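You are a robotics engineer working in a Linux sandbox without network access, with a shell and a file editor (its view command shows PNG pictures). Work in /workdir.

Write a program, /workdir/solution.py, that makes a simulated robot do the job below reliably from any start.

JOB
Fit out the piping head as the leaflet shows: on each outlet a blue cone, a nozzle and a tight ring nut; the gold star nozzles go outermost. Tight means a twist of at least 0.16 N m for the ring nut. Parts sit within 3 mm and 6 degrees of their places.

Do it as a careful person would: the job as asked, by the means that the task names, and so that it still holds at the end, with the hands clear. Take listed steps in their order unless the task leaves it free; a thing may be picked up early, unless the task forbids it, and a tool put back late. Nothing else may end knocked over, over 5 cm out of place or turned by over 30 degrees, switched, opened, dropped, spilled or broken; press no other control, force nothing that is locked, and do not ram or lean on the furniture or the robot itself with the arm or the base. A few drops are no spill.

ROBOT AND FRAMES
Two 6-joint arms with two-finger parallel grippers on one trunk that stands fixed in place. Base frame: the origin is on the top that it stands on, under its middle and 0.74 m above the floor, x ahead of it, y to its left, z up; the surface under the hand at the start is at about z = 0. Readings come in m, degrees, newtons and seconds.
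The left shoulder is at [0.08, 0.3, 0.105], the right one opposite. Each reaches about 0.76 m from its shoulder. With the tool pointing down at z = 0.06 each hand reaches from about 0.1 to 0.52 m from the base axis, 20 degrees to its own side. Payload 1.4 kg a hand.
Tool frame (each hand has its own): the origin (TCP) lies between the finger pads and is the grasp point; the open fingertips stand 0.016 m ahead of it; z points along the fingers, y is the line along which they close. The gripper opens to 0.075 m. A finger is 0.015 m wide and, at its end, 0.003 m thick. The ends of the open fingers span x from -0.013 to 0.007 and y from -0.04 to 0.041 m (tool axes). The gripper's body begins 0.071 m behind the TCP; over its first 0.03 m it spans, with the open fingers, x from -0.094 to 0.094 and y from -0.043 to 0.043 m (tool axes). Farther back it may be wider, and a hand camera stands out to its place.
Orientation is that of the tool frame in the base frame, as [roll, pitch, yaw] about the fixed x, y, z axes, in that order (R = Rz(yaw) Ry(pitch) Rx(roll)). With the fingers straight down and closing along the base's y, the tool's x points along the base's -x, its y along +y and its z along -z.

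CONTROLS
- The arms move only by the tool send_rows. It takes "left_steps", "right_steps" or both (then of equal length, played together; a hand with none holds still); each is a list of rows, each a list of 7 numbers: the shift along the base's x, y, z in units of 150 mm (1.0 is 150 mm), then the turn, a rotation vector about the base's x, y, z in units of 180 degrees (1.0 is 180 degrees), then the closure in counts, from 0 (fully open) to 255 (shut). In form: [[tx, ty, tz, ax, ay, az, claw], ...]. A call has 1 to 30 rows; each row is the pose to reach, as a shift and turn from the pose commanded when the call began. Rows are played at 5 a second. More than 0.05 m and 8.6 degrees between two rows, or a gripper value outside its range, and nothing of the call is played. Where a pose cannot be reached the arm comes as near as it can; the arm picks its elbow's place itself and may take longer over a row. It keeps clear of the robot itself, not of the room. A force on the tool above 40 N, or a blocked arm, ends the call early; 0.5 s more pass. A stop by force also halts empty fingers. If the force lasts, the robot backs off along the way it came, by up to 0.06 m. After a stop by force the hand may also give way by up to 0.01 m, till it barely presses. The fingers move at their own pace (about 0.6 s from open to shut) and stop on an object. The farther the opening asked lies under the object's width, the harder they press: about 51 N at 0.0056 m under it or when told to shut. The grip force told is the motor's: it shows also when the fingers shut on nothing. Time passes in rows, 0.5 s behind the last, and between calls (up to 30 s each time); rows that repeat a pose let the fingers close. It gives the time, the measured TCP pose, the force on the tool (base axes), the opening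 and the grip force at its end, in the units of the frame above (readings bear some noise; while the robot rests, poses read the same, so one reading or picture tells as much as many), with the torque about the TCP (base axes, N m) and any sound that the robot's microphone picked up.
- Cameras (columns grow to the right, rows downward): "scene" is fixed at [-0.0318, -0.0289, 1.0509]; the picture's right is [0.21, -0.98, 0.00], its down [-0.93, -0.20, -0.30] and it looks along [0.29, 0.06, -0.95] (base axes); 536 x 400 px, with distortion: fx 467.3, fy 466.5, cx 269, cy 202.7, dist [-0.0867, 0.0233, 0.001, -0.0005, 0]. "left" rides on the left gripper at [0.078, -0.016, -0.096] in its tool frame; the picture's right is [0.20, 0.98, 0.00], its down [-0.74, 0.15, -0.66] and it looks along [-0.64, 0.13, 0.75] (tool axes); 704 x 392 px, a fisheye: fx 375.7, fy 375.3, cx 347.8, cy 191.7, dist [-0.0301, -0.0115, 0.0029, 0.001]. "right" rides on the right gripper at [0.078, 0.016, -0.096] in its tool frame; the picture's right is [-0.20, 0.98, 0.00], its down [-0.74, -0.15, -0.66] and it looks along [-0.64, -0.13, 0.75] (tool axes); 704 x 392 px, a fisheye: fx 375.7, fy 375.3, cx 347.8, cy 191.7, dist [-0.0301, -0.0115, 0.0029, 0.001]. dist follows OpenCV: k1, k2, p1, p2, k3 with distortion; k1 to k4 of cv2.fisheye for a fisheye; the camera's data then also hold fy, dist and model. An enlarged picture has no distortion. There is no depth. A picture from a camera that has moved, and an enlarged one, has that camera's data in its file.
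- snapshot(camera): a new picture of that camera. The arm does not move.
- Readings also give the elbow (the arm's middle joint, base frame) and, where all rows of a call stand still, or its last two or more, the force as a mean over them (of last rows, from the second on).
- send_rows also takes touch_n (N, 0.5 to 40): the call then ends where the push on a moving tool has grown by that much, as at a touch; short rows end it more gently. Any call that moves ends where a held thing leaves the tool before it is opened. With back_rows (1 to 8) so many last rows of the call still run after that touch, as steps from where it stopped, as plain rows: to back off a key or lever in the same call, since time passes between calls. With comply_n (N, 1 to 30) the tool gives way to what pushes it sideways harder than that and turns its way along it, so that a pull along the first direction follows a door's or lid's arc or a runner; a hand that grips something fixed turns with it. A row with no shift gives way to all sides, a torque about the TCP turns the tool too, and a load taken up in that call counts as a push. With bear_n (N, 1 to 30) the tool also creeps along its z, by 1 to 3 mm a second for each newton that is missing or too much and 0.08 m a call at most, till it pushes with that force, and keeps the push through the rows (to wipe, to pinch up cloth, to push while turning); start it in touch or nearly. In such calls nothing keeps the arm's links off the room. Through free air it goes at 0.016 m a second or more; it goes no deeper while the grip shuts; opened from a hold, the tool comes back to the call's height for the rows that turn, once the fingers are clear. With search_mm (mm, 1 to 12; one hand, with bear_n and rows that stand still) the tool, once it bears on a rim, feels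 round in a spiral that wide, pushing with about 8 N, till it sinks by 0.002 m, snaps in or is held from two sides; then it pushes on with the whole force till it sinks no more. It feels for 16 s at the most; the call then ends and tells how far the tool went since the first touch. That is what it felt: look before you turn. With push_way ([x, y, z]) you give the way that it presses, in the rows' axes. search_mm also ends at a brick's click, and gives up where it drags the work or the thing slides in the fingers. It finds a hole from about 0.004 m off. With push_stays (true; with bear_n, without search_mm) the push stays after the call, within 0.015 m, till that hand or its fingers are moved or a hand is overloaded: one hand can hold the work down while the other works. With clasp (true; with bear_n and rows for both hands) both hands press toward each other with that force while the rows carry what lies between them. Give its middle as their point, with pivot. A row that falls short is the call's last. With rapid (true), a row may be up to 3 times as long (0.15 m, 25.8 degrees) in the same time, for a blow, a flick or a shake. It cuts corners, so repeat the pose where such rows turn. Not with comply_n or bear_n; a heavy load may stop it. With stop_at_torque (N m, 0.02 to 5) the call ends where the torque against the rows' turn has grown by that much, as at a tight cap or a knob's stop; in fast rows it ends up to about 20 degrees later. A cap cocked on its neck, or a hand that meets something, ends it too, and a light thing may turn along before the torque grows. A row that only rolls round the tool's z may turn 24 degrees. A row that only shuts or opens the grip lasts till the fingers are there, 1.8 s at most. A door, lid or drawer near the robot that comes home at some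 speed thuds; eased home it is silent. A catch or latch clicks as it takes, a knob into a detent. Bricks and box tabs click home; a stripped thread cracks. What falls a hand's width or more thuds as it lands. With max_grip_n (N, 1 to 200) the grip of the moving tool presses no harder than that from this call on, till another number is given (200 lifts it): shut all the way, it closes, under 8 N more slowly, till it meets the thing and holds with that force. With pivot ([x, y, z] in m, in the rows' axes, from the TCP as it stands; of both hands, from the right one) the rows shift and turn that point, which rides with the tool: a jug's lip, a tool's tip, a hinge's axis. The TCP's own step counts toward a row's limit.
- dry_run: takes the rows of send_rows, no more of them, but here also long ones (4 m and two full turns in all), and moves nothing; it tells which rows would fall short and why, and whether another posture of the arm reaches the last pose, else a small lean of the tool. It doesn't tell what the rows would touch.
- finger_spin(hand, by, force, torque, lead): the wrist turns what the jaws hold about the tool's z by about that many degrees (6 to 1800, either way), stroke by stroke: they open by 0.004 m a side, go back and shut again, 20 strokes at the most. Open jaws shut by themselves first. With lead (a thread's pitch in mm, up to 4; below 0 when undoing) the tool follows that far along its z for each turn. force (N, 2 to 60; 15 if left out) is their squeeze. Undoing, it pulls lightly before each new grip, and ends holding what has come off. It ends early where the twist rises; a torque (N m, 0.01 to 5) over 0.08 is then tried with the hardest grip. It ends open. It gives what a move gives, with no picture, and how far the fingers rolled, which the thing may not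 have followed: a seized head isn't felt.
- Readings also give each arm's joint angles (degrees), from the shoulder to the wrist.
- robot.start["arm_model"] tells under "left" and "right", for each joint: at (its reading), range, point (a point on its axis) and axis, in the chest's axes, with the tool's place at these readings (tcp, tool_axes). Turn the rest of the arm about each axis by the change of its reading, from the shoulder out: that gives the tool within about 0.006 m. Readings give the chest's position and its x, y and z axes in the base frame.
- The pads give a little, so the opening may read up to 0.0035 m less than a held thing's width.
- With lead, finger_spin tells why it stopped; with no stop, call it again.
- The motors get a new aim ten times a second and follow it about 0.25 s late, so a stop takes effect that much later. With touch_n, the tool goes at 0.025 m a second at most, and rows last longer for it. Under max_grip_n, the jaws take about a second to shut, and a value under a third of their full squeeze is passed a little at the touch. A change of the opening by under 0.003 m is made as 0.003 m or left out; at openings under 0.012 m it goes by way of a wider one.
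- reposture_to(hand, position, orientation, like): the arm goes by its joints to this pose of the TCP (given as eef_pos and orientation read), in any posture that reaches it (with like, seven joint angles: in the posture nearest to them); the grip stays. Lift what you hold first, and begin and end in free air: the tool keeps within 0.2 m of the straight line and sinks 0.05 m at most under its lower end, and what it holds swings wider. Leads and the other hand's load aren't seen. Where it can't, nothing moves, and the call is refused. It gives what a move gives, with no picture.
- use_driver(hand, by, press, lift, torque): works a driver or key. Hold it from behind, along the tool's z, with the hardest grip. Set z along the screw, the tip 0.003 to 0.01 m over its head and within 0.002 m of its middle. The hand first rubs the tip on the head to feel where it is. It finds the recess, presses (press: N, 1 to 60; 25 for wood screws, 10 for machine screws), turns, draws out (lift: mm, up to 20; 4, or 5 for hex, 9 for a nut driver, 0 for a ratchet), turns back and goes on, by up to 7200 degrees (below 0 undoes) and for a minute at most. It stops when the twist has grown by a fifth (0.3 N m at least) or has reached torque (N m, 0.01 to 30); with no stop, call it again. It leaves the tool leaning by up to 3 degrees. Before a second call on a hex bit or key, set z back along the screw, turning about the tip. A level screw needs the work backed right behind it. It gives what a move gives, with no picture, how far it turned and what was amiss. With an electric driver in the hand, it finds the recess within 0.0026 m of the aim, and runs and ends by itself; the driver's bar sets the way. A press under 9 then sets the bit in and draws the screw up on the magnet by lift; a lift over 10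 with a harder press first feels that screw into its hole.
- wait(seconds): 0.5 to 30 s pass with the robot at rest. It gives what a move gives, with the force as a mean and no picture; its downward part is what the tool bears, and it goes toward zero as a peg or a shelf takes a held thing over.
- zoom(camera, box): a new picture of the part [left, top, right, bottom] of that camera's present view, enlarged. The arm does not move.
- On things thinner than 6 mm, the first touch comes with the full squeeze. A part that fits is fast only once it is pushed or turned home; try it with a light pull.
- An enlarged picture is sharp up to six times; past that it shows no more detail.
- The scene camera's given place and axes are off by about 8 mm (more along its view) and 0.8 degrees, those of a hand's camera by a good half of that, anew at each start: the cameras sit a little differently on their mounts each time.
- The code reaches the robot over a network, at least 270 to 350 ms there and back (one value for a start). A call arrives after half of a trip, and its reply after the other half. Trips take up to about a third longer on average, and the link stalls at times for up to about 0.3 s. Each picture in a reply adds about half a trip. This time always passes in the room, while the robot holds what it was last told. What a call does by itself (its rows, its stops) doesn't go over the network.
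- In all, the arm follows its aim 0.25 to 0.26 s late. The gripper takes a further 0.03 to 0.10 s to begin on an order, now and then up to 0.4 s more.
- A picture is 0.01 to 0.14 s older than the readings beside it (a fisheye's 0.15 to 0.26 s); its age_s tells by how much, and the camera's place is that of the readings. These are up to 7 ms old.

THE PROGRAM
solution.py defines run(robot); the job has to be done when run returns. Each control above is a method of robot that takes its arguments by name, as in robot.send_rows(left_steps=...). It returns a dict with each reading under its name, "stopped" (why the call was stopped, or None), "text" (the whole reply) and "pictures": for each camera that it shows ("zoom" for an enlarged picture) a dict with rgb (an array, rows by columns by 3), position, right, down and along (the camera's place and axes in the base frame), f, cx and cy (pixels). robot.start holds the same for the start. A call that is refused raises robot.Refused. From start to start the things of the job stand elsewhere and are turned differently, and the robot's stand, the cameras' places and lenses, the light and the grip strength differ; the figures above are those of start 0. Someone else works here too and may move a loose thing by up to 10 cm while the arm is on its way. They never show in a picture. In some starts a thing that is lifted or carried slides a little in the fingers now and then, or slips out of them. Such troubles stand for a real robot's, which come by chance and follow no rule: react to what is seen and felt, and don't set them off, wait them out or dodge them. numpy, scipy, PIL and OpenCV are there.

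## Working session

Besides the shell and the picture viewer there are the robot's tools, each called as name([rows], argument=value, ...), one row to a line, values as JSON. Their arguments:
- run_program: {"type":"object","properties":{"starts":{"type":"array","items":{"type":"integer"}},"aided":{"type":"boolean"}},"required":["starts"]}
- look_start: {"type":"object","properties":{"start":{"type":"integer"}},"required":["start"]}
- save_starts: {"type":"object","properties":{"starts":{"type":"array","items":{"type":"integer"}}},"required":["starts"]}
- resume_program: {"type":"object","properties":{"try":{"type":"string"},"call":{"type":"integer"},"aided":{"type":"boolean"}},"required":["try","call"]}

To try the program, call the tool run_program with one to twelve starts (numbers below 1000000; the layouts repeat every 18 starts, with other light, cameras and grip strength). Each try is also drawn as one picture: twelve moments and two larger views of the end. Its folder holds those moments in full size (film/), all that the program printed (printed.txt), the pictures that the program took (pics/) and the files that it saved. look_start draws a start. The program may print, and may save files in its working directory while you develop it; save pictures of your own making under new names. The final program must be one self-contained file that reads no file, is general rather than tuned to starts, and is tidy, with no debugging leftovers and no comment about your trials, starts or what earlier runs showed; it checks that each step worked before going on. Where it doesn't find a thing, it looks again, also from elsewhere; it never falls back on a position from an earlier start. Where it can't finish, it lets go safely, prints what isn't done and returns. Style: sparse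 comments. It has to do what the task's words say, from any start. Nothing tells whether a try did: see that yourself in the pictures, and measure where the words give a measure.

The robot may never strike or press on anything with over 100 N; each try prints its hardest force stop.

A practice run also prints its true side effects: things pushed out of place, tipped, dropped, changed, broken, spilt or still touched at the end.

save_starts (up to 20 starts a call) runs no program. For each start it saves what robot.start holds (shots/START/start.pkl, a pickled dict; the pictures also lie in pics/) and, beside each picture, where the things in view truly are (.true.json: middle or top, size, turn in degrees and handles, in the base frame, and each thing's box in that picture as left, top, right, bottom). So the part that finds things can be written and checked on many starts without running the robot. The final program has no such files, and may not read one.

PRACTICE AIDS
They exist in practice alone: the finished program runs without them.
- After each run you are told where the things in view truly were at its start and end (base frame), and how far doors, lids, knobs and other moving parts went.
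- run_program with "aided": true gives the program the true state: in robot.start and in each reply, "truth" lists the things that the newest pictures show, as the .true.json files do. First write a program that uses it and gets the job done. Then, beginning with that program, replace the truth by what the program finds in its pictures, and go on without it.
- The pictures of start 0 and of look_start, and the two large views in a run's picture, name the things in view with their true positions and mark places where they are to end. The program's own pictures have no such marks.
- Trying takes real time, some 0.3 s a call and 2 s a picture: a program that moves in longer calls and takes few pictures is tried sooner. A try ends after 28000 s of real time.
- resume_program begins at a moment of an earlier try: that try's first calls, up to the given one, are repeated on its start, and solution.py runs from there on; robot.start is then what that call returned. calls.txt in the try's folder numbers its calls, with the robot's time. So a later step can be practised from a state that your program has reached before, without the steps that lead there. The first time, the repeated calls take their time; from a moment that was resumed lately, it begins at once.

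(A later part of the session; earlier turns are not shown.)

run_program(starts=[1028,1009,1013,1015,1017,1020,1021,1024,1025,1054], aided=true)

```text
start 1028: the program ran to its end; ended at 867 s after 481 calls; force stops 0; side effects: none; picture: runs/033_start1028/film.png
truly, at the start (base frame, m): piping head middle [0.144, 0.057, 0.036], turned 89.0 degrees; blue cone middle [0.19, 0.318, 0.027], turned -21.0 degrees; star nozzle middle [0.389, 0.112, 0.035], turned -119.0 degrees; blue cone middle [0.217, 0.057, 0.027], turned 170.0 degrees; plain nozzle middle [0.321, -0.122, 0.035], turned 25.0 degrees; blue cone middle [0.198, -0.269, 0.027], turned 148.0 degrees; plain nozzle middle [0.373, -0.06, 0.035], turned 37.0 degrees; blue cone middle [0.24, -0.029, 0.027], turned -8.0 degrees; star nozzle middle [0.411, -0.118, 0.035], turned 167.0 degrees; ring nut middle [0.302, 0.351, 0.021], turned -147.0 degrees; ring nut middle [0.37, 0.172, 0.021], turned -178.0 degrees; ring nut middle [0.361, 0.023, 0.021], turned -15.0 degrees; ring nut middle [0.405, -0.347, 0.021], turned 48.0 degrees; nozzle board middle [0.286, -0.029, 0.011], turned -91.0 degrees; piping head leaflet middle [0.563, -0.026, 0.133], turned -88.0 degrees
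truly, at the end (base frame, m): piping head middle [0.144, 0.057, 0.036], turned 89.0 degrees; blue cone middle [0.145, 0.161, 0.065], turned -121.0 degrees; star nozzle middle [0.145, 0.161, 0.086], turned -144.0 degrees; blue cone middle [0.144, 0.092, 0.065], turned 119.0 degrees; plain nozzle middle [0.144, 0.093, 0.086], turned 166.0 degrees; plain nozzle middle [0.143, 0.023, 0.086], turned 82.0 degrees; blue cone middle [0.143, 0.022, 0.065], turned 94.0 degrees; star nozzle middle [0.142, -0.048, 0.086], turned -127.0 degrees; ring nut middle [0.37, 0.172, 0.021], turned -178.0 degrees; ring nut middle [0.361, 0.023, 0.021], turned -15.0 degrees; ring nut middle [0.405, -0.347, 0.021], turned 48.0 degrees
Setback: a cone is not where it was seen
Setback: practice drop
Setback: the left arm stopped: stopped in row 2 (left hand): the held thing left the tool; the commanded pose is now the measured one
Setback: practice drop
Not done: outlet 1 from the left lacks: ring nut; outlet 2 from the left lacks: ring nut; outlet 3 from the left lacks: ring nut; outlet 4 from the left lacks: ring nut

start 1009: the program ran to its end; ended at 837 s after 484 calls; force stops 0; side effects: none; picture: runs/033_start1009/film.png
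truly, at the start (base frame, m): piping head middle [0.216, -0.049, 0.036], turned -90.0 degrees; blue cone middle [0.238, 0.311, 0.027], turned -151.0 degrees; star nozzle middle [0.352, 0.012, 0.035], turned 24.0 degrees; blue cone middle [0.159, 0.169, 0.027], turned -127.0 degrees; plain nozzle middle [0.416, -0.107, 0.035], turned 54.0 degrees; blue cone middle [0.222, -0.292, 0.027], turned 56.0 degrees; plain nozzle middle [0.358, 0.146, 0.035], turned -4.0 degrees; blue cone middle [0.127, -0.175, 0.015], turned -16.0 degrees; star nozzle middle [0.417, -0.03, 0.035], turned 50.0 degrees; ring nut middle [0.396, 0.211, 0.021], turned 35.0 degrees; ring nut middle [0.416, 0.069, 0.021], turned 15.0 degrees; ring nut middle [0.32, -0.133, 0.021], turned -161.0 degrees; ring nut middle [0.273, -0.42, 0.021], turned 175.0 degrees; nozzle board middle [0.291, -0.049, 0.011], turned -90.0 degrees; piping head leaflet middle [0.567, 0.003, 0.133], turned -88.0 degrees
truly, at the end (base frame, m): piping head middle [0.216, -0.049, 0.036], turned -90.0 degrees; blue cone middle [0.216, 0.055, 0.065], turned 131.0 degrees; star nozzle middle [0.216, 0.055, 0.086], turned -18.0 degrees; blue cone middle [0.216, -0.015, 0.065], turned -164.0 degrees; plain nozzle middle [0.215, -0.084, 0.086], turned 65.0 degrees; blue cone middle [0.216, -0.154, 0.065], turned 40.0 degrees; plain nozzle middle [0.215, -0.015, 0.086], turned -29.0 degrees; blue cone middle [0.216, -0.084, 0.065], turned -146.0 degrees; star nozzle middle [0.216, -0.153, 0.086], turned 51.0 degrees; ring nut middle [0.396, 0.211, 0.021], turned 35.0 degrees; ring nut middle [0.416, 0.069, 0.021], turned 15.0 degrees; ring nut middle [0.32, -0.133, 0.021], turned -161.0 degrees; ring nut middle [0.273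, -0.42, 0.021], turned 175.0 degrees
Setback: practice drop
Setback: a plain is not where it was seen
Setback: practice drop
Setback: a plain lies otherwise than it seemed
Not done: outlet 1 from the left lacks: ring nut; outlet 2 from the left lacks: ring nut; outlet 3 from the left lacks: ring nut; outlet 4 from the left lacks: ring nut

start 1013: the program ran to its end; ended at 1174 s after 627 calls; force stops 0; side effects: none; picture: runs/033_start1013/film.png
truly, at the start (base frame, m): piping head middle [0.219, -0.095, 0.036], turned 113.0 degrees; blue cone middle [0.189, 0.115, 0.027], turned 60.0 degrees; star nozzle middle [0.419, -0.038, 0.035], turned 175.0 degrees; blue cone middle [0.194, 0.203, 0.027], turned 95.0 degrees; plain nozzle middle [0.37, -0.103, 0.035], turned 165.0 degrees; blue cone middle [0.308, -0.302, 0.027], turned 64.0 degrees; plain nozzle middle [0.455, -0.133, 0.035], turned -71.0 degrees; blue cone middle [0.253, -0.351, 0.027], turned 149.0 degrees; star nozzle middle [0.45, 0.076, 0.035], turned 76.0 degrees; ring nut middle [0.416, 0.263, 0.021], turned -68.0 degrees; ring nut middle [0.381, 0.094, 0.021], turned 5.0 degrees; ring nut middle [0.45, -0.204, 0.021], turned -27.0 degrees; ring nut middle [0.412, -0.464, 0.021], turned 39.0 degrees; nozzle board middle [0.335, -0.118, 0.011], turned -90.0 degrees; piping head leaflet middle [0.611, -0.109, 0.133], turned -90.0 degrees
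truly, at the end (base frame, m): piping head middle [0.219, -0.095, 0.036], turned 113.0 degrees; blue cone middle [0.205, -0.063, 0.065], turned 40.0 degrees; star nozzle middle [0.261, -0.192, 0.086], turned 155.0 degrees; blue cone middle [0.177, 0.001, 0.065], turned 40.0 degrees; plain nozzle middle [0.233, -0.128, 0.086], turned 51.0 degrees; blue cone middle [0.261, -0.191, 0.065], turned 95.0 degrees; plain nozzle middle [0.205, -0.063, 0.086], turned -160.0 degrees; blue cone middle [0.233, -0.127, 0.065], turned 138.0 degrees; star nozzle middle [0.178, 0.001, 0.086], turned 36.0 degrees; ring nut middle [0.416, 0.263, 0.021], turned -68.0 degrees; ring nut middle [0.381, 0.094, 0.021], turned 5.0 degrees; ring nut middle [0.45, -0.204, 0.021], turned -27.0 degrees; ring nut middle [0.412, -0.464, 0.021], turned 39.0 degrees
Setback: practice drop
Setback: practice drop
Setback: a plain is not where it was seen
Setback: a plain is not where it was seen
Setback: a plain is not where it was seen
Not done: outlet 1 from the left lacks: ring nut; outlet 2 from the left lacks: ring nut; outlet 3 from the left lacks: ring nut; outlet 4 from the left lacks: ring nut

start 1015: the program ran to its end; ended at 1705 s after 790 calls; force stops 0; side effects: none; picture: runs/033_start1015/film.png
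truly, at the start (base frame, m): piping head middle [0.172, -0.04, 0.035], turned -113.0 degrees; blue cone middle [0.221, 0.291, 0.027], turned 42.0 degrees; star nozzle middle [0.343, -0.155, 0.035], turned -144.0 degrees; blue cone middle [0.189, 0.223, 0.027], turned -55.0 degrees; plain nozzle middle [0.378, -0.212, 0.035], turned -11.0 degrees; blue cone middle [0.267, -0.244, 0.027], turned -90.0 degrees; plain nozzle middle [0.466, 0.17, 0.035], turned 47.0 degrees; blue cone middle [0.298, -0.317, 0.027], turned 134.0 degrees; star nozzle middle [0.33, 0.164, 0.035], turned 12.0 degrees; ring nut middle [0.396, 0.347, 0.021], turned 69.0 degrees; ring nut middle [0.469, 0.084, 0.021], turned -12.0 degrees; ring nut middle [0.352, 0.018, 0.021], turned 0.0 degrees; ring nut middle [0.444, -0.313, 0.021], turned -129.0 degrees; nozzle board middle [0.334, -0.029, 0.011], turned -90.0 degrees; piping head leaflet middle [0.613, -0.015, 0.133], turned -90.0 degrees
truly, at the end (base frame, m): piping head middle [0.172, -0.04, 0.035], turned -112.0 degrees; blue cone middle [0.208, 0.057, 0.067], turned -7.0 degrees; star nozzle middle [0.128, -0.137, 0.08], turned -121.0 degrees; blue cone middle [0.182, -0.007, 0.065], turned -103.0 degrees; plain nozzle middle [0.152, -0.071, 0.083], turned 97.0 degrees; blue cone middle [0.155, -0.072, 0.062], turned -64.0 degrees; plain nozzle middle [0.466, 0.086, 0.034], turned 117.0 degrees; blue cone middle [0.129, -0.137, 0.059], turned -170.0 degrees; star nozzle middle [0.206, 0.057, 0.088], turned -7.0 degrees; ring nut middle [0.396, 0.347, 0.021], turned 69.0 degrees; ring nut middle [0.47, 0.083, 0.021], turned -12.0 degrees; ring nut middle [0.352, 0.018, 0.021], turned 0.0 degrees; ring nut middle [0.444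, -0.313, 0.021], turned -129.0 degrees; piping head leaflet middle [0.613, -0.015, 0.133], turned -90.0 degrees; nozzle board middle [0.334, -0.029, 0.011], turned -90.0 degrees
Setback: practice drop
Setback: practice drop
Setback: a plain is not where it was seen
Setback: a plain is not where it was seen
Setback: a plain is not where it was seen
Setback: a plain is not where it was seen
Setback: a plain lies otherwise than it seemed
Setback: a plain is not where it was seen
Setback: a plain lies otherwise than it seemed
Setback: a plain lies otherwise than it seemed
Setback: a plain is not where it was seen
Setback: a plain lies otherwise than it seemed
Setback: a plain is not where it was seen
Setback: a plain is not where it was seen
Setback: a plain is not where it was seen
~^^^^^^^^^^^^^^^^^^^^^^^^^^^^^^^^^^^^^^^^^^^^^^^^^^^^^^^^^^^^^^^^^^^^^^^^^^^^^^^^^^^^^^^^^^^^^^
  File "solution.py", line 811, in play
    self.state = self.robot.send_rows(**{self.side + "_steps": self.rows(rows)}, **options)
                 ~~~~~~~~~~~~~~~~~~~~^^^^^^^^^^^^^^^^^^^^^^^^^^^^^^^^^^^^^^^^^^^^^^^^^^^^^^
  File "solution.py", line 2174, in call
    if _S["t"] - _S.setdefault("t0", self.start.get("time", 0)) > CAP: raise RuntimeError("dev time cap")
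                                                                       ^^^^^^^^^^^^^^^^^^^^^^^^^^^^^^^^^^
RuntimeError: dev time cap

start 1017: the program ran to its end; ended at 1008 s after 566 calls; force stops 0; side effects: none; picture: runs/033_start1017/film.png
truly, at the start (base frame, m): piping head middle [0.26, -0.02, 0.036], turned -90.0 degrees; blue cone middle [0.254, 0.325, 0.027], turned 121.0 degrees; star nozzle middle [0.428, 0.19, 0.035], turned 32.0 degrees; blue cone middle [0.186, 0.024, 0.027], turned -91.0 degrees; plain nozzle middle [0.381, -0.122, 0.035], turned 122.0 degrees; blue cone middle [0.163, -0.198, 0.015], turned -79.0 degrees; plain nozzle middle [0.464, -0.231, 0.035], turned -150.0 degrees; blue cone middle [0.255, -0.332, 0.027], turned -95.0 degrees; star nozzle middle [0.454, 0.111, 0.035], turned 155.0 degrees; ring nut middle [0.459, 0.252, 0.021], turned -81.0 degrees; ring nut middle [0.449, -0.013, 0.021], turned -16.0 degrees; ring nut middle [0.474, -0.12, 0.021], turned -143.0 degrees; ring nut middle [0.435, -0.314, 0.021], turned 71.0 degrees; nozzle board middle [0.335, -0.02, 0.011], turned -90.0 degrees; piping head leaflet middle [0.615, -0.02, 0.133], turned -90.0 degrees
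truly, at the end (base frame, m): piping head middle [0.26, -0.02, 0.036], turned -90.0 degrees; blue cone middle [0.26, 0.085, 0.065], turned 52.0 degrees; star nozzle middle [0.26, 0.084, 0.086], turned 5.0 degrees; blue cone middle [0.26, 0.015, 0.065], turned -39.0 degrees; plain nozzle middle [0.26, 0.014, 0.086], turned -132.0 degrees; plain nozzle middle [0.26, -0.056, 0.086], turned -81.0 degrees; blue cone middle [0.261, -0.125, 0.065], turned -91.0 degrees; star nozzle middle [0.261, -0.125, 0.086], turned 143.0 degrees; ring nut middle [0.459, 0.252, 0.021], turned -81.0 degrees; ring nut middle [0.449, -0.013, 0.021], turned -16.0 degrees; ring nut middle [0.474, -0.12, 0.021], turned -143.0 degrees; ring nut middle [0.435, -0.314, 0.021], turned 71.0 degrees
Setback: practice drop
Setback: the left hand did not get down to the star
Setback: practice drop
Not done: outlet 1 from the left lacks: ring nut; outlet 2 from the left lacks: ring nut; outlet 3 from the left lacks: ring nut; outlet 4 from the left lacks: ring nut

start 1020: the program ran to its end; ended at 789 s after 439 calls; force stops 0; side effects: none; picture: runs/033_start1020/film.png
truly, at the start (base frame, m): piping head middle [0.249, -0.019, 0.036], turned -87.0 degrees; blue cone middle [0.238, 0.296, 0.027], turned 60.0 degrees; star nozzle middle [0.441, 0.105, 0.035], turned -44.0 degrees; blue cone middle [0.156, -0.012, 0.015], turned -164.0 degrees; plain nozzle middle [0.429, -0.082, 0.035], turned -139.0 degrees; blue cone middle [0.278, -0.256, 0.027], turned 158.0 degrees; plain nozzle middle [0.377, 0.045, 0.035], turned -151.0 degrees; blue cone middle [0.264, -0.322, 0.027], turned -66.0 degrees; star nozzle middle [0.384, -0.008, 0.035], turned -32.0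 degrees; ring nut middle [0.357, 0.315, 0.021], turned 79.0 degrees; ring nut middle [0.373, 0.136, 0.021], turned -176.0 degrees; ring nut middle [0.458, -0.142, 0.021], turned -4.0 degrees; ring nut middle [0.38, -0.39, 0.021], turned -39.0 degrees; piping head leaflet middle [0.622, -0.077, 0.133], turned -90.0 degrees; nozzle board middle [0.324, -0.015, 0.011], turned -87.0 degrees
truly, at the end (base frame, m): piping head middle [0.249, -0.019, 0.036], turned -87.0 degrees; star nozzle middle [0.245, 0.086, 0.086], turned -60.0 degrees; blue cone middle [0.247, 0.016, 0.065], turned 125.0 degrees; plain nozzle middle [0.247, 0.017, 0.086], turned 51.0 degrees; blue cone middle [0.25, -0.054, 0.065], turned -95.0 degrees; plain nozzle middle [0.25, -0.054, 0.086], turned -127.0 degrees; blue cone middle [0.254, -0.124, 0.065], turned -86.0 degrees; star nozzle middle [0.254, -0.125, 0.086], turned -6.0 degrees; ring nut middle [0.357, 0.315, 0.021], turned 79.0 degrees; ring nut middle [0.373, 0.136, 0.021], turned -176.0 degrees; ring nut middle [0.458, -0.142, 0.021], turned -4.0 degrees; ring nut middle [0.38, -0.39, 0.021], turned -39.0 degrees
Setback: practice drop
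Setback: practice drop
Not done: outlet 1 from the left lacks: ring nut; outlet 2 from the left lacks: ring nut; outlet 3 from the left lacks: ring nut; outlet 4 from the left lacks: ring nut

start 1021: the program ran to its end; ended at 1707 s after 940 calls; force stops 0; side effects: head nut is still touched; picture: runs/033_start1021/film.png
truly, at the start (base frame, m): piping head middle [0.263, 0.073, 0.036], turned -90.0 degrees; blue cone middle [0.287, 0.419, 0.027], turned 91.0 degrees; star nozzle middle [0.48, 0.285, 0.035], turned 68.0 degrees; blue cone middle [0.228, 0.404, 0.027], turned -117.0 degrees; plain nozzle middle [0.383, -0.089, 0.035], turned -63.0 degrees; blue cone middle [0.173, -0.104, 0.015], turned 98.0 degrees; plain nozzle middle [0.43, 0.274, 0.035], turned -5.0 degrees; blue cone middle [0.254, -0.279, 0.027], turned -152.0 degrees; star nozzle middle [0.478, -0.06, 0.035], turned -106.0 degrees; ring nut middle [0.462, 0.373, 0.021], turned 131.0 degrees; ring nut middle [0.345, 0.283, 0.021], turned -127.0 degrees; ring nut middle [0.349, 0.117, 0.021], turned 168.0 degrees; ring nut middle [0.364, -0.306, 0.021], turned -28.0 degrees; piping head leaflet middle [0.624, 0.026, 0.133], turned -90.0 degrees; nozzle board middle [0.338, 0.073, 0.011], turned -90.0 degrees
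truly, at the end (base frame, m): piping head middle [0.263, 0.073, 0.036], turned -90.0 degrees; star nozzle middle [0.263, 0.177, 0.086], turned 41.0 degrees; blue cone middle [0.263, 0.108, 0.065], turned 178.0 degrees; plain nozzle middle [0.263, 0.039, 0.086], turned -154.0 degrees; plain nozzle middle [0.378, 0.433, 0.023], turned -77.0 degrees; star nozzle middle [0.263, -0.031, 0.086], turned -86.0 degrees; ring nut middle [0.264, 0.178, 0.06], turned 74.0 degrees; ring nut middle [0.345, 0.283, 0.021], turned -127.0 degrees; ring nut middle [0.263, 0.038, 0.06], turned 120.0 degrees; ring nut middle [0.262, -0.032, 0.063], turned -160.0 degrees; nozzle board middle [0.338, 0.073, 0.011], turned -90.0 degrees; piping head leaflet middle [0.624, 0.026, 0.133], turned -90.0 degrees
Setback: practice drop
Setback: practice drop
Setback: the left arm stopped: stopped in row 2 (left hand): the held thing left the tool; the commanded pose is now the measured one
Setback: the left arm stopped: stopped in row 2 (left hand): the held thing left the tool; the commanded pose is now the measured one
^^^
  File "solution.py", line 916, in open
    self.play([self.aim])
    ~~~~~~~~~^^^^^^^^^^^^
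  File "solution.py", line 811, in play
    self.state = self.robot.send_rows(**{self.side + "_steps": self.rows(rows)}, **options)
                 ~~~~~~~~~~~~~~~~~~~~^^^^^^^^^^^^^^^^^^^^^^^^^^^^^^^^^^^^^^^^^^^^^^^^^^^^^^
  File "solution.py", line 2174, in call
    if _S["t"] - _S.setdefault("t0", self.start.get("time", 0)) > CAP: raise RuntimeError("dev time cap")
                                                                       ^^^^^^^^^^^^^^^^^^^^^^^^^^^^^^^^^^
RuntimeError: dev time cap

start 1024: the program ran to its end; ended at 942 s after 547 calls; force stops 0; side effects: none; picture: runs/033_start1024/film.png
truly, at the start (base frame, m): piping head middle [0.208, -0.079, 0.036], turned 51.0 degrees; blue cone middle [0.25, 0.327, 0.027], turned 99.0 degrees; star nozzle middle [0.437, -0.028, 0.035], turned -177.0 degrees; blue cone middle [0.203, 0.179, 0.027], turned 35.0 degrees; plain nozzle middle [0.41, -0.167, 0.035], turned 85.0 degrees; blue cone middle [0.27, -0.262, 0.027], turned -88.0 degrees; plain nozzle middle [0.461, 0.051, 0.035], turned -119.0 degrees; blue cone middle [0.283, -0.405, 0.027], turned 71.0 degrees; star nozzle middle [0.385, -0.039, 0.035], turned 5.0 degrees; ring nut middle [0.423, 0.306, 0.021], turned 100.0 degrees; ring nut middle [0.406, 0.128, 0.021], turned -163.0 degrees; ring nut middle [0.397, -0.236, 0.021], turned -167.0 degrees; ring nut middle [0.36, -0.392, 0.021], turned 40.0 degrees; nozzle board middle [0.326, -0.044, 0.011], turned -88.0 degrees; piping head leaflet middle [0.605, -0.011, 0.133], turned -90.0 degrees
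truly, at the end (base frame, m): piping head middle [0.208, -0.079, 0.036], turned 51.0 degrees; star nozzle middle [0.275, 0.003, 0.086], turned -150.0 degrees; blue cone middle [0.229, -0.052, 0.065], turned -1.0 degrees; plain nozzle middle [0.229, -0.052, 0.086], turned -151.0 degrees; blue cone middle [0.186, -0.107, 0.065], turned -40.0 degrees; plain nozzle middle [0.187, -0.106, 0.086], turned -7.0 degrees; star nozzle middle [0.143, -0.16, 0.086], turned 21.0 degrees; ring nut middle [0.423, 0.306, 0.021], turned 100.0 degrees; ring nut middle [0.406, 0.128, 0.021], turned -163.0 degrees; ring nut middle [0.397, -0.236, 0.021], turned -167.0 degrees; ring nut middle [0.36, -0.392, 0.021], turned 40.0 degrees
Setback: practice drop
Setback: practice drop
Setback: the plain does not sit right
Not done: outlet 1 from the left lacks: ring nut; outlet 2 from the left lacks: ring nut; outlet 3 from the left lacks: ring nut; outlet 4 from the left lacks: ring nut

start 1025: the program ran to its end; ended at 1116 s after 650 calls; force stops 0; side effects: none; picture: runs/033_start1025/film.png
truly, at the start (base frame, m): piping head middle [0.184, -0.202, 0.035], turned -91.0 degrees; blue cone middle [0.21, 0.168, 0.027], turned -150.0 degrees; star nozzle middle [0.388, 0.113, 0.035], turned 93.0 degrees; blue cone middle [0.223, 0.279, 0.027], turned -33.0 degrees; plain nozzle middle [0.475, -0.24, 0.035], turned 92.0 degrees; blue cone middle [0.274, -0.134, 0.027], turned -111.0 degrees; plain nozzle middle [0.462, 0.082, 0.035], turned 93.0 degrees; blue cone middle [0.304, -0.271, 0.027], turned 114.0 degrees; star nozzle middle [0.336, -0.071, 0.035], turned -176.0 degrees; ring nut middle [0.343, 0.295, 0.021], turned 111.0 degrees; ring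 nut middle [0.33, 0.027, 0.021], turned 15.0 degrees; ring nut middle [0.465, -0.13, 0.021], turned -99.0 degrees; ring nut middle [0.411, -0.359, 0.021], turned -55.0 degrees; nozzle board middle [0.343, -0.066, 0.011], turned -90.0 degrees; piping head leaflet middle [0.616, -0.002, 0.133], turned -90.0 degrees
truly, at the end (base frame, m): piping head middle [0.182, -0.202, 0.034], turned -91.0 degrees; star nozzle middle [0.17, -0.099, 0.082], turned -28.0 degrees; plain nozzle middle [0.17, -0.237, 0.082], turned 7.0 degrees; blue cone middle [0.175, -0.237, 0.062], turned -150.0 degrees; plain nozzle middle [0.169, -0.168, 0.082], turned -107.0 degrees; blue cone middle [0.174, -0.307, 0.062], turned 54.0 degrees; star nozzle middle [0.168, -0.307, 0.082], turned 103.0 degrees; ring nut middle [0.343, 0.295, 0.021], turned 111.0 degrees; ring nut middle [0.33, 0.027, 0.021], turned 15.0 degrees; ring nut middle [0.466, -0.13, 0.021], turned -99.0 degrees; ring nut middle [0.411, -0.359, 0.021], turned -55.0 degrees
Setback: practice drop
Setback: practice drop
Setback: the left hand cannot get a plain onto an outlet with this grip
Setback: the left arm cannot reach there
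Not done: outlet 1 from the left lacks: ring nut; outlet 2 from the left lacks: ring nut; outlet 3 from the left lacks: ring nut; outlet 4 from the left lacks: ring nut

start 1054: the program ran to its end; ended at 996 s after 559 calls; force stops 0; side effects: none; picture: runs/033_start1054/film.png
truly, at the start (base frame, m): piping head middle [0.184, 0.049, 0.036], turned 82.0 degrees; blue cone middle [0.221, 0.27, 0.027], turned -45.0 degrees; star nozzle middle [0.37, 0.097, 0.035], turned 104.0 degrees; blue cone middle [0.176, 0.387, 0.027], turned 162.0 degrees; plain nozzle middle [0.321, 0.114, 0.035], turned 91.0 degrees; blue cone middle [0.293, 0.018, 0.027], turned -158.0 degrees; plain nozzle middle [0.385, -0.14, 0.035], turned 102.0 degrees; blue cone middle [0.258, -0.261, 0.027], turned -69.0 degrees; star nozzle middle [0.462, 0.272, 0.035], turned 104.0 degrees; ring nut middle [0.313, 0.389, 0.021], turned -22.0 degrees; ring nut middle [0.323, 0.267, 0.021], turned -134.0 degrees; ring nut middle [0.313, -0.099, 0.021], turned -107.0 degrees; ring nut middle [0.422, -0.235, 0.021], turned -21.0 degrees; nozzle board middle [0.326, 0.071, 0.011], turned -88.0 degrees; piping head leaflet middle [0.614, 0.065, 0.133], turned -92.0 degrees
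truly, at the end (base frame, m): piping head middle [0.184, 0.049, 0.036], turned 82.0 degrees; blue cone middle [0.199, 0.153, 0.065], turned -96.0 degrees; star nozzle middle [0.169, -0.055, 0.086], turned 66.0 degrees; blue cone middle [0.19, 0.083, 0.065], turned 42.0 degrees; plain nozzle middle [0.178, 0.015, 0.086], turned -167.0 degrees; blue cone middle [0.179, 0.015, 0.065], turned -136.0 degrees; plain nozzle middle [0.19, 0.083, 0.086], turned 60.0 degrees; blue cone middle [0.169, -0.055, 0.065], turned -22.0 degrees; star nozzle middle [0.198, 0.152, 0.086], turned 54.0 degrees; ring nut middle [0.313, 0.389, 0.021], turned -22.0 degrees; ring nut middle [0.323, 0.267, 0.021], turned -134.0 degrees; ring nut middle [0.313, -0.099, 0.021], turned -107.0 degrees; ring nut middle [0.422, -0.235, 0.021], turned -21.0 degrees
Setback: practice drop
Setback: practice drop
Setback: a plain lies otherwise than it seemed
Setback: a plain is not where it was seen
Setback: a plain is not where it was seen
Setback: the right arm stopped: stopped in row 2 (right hand): the held thing left the tool; the commanded pose is now the measured one
Not done: outlet 1 from the left lacks: ring nut; outlet 2 from the left lacks: ring nut; outlet 3 from the left lacks: ring nut; outlet 4 from the left lacks: ring nut
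```

```bash
cd /workdir && cp /tmp/sol_final2.py solution.py && wc -l src/*.py && ls runs | tail -15
```

```text
   201 src/a_geom.py
   382 src/b_vision.py
   358 src/c_arm.py
   397 src/d_world.py
   138 src/e_look.py
   219 src/f_plan.py
   432 src/g_job.py
    62 src/z_dev.py
  2189 total
031_start1028
031_start1029
031_start1033
031_start1036
031_start1054
033_start1009
033_start1013
033_start1015
033_start1017
033_start1020
033_start1021
033_start1024
033_start1025
033_start1028
033_start1054
```

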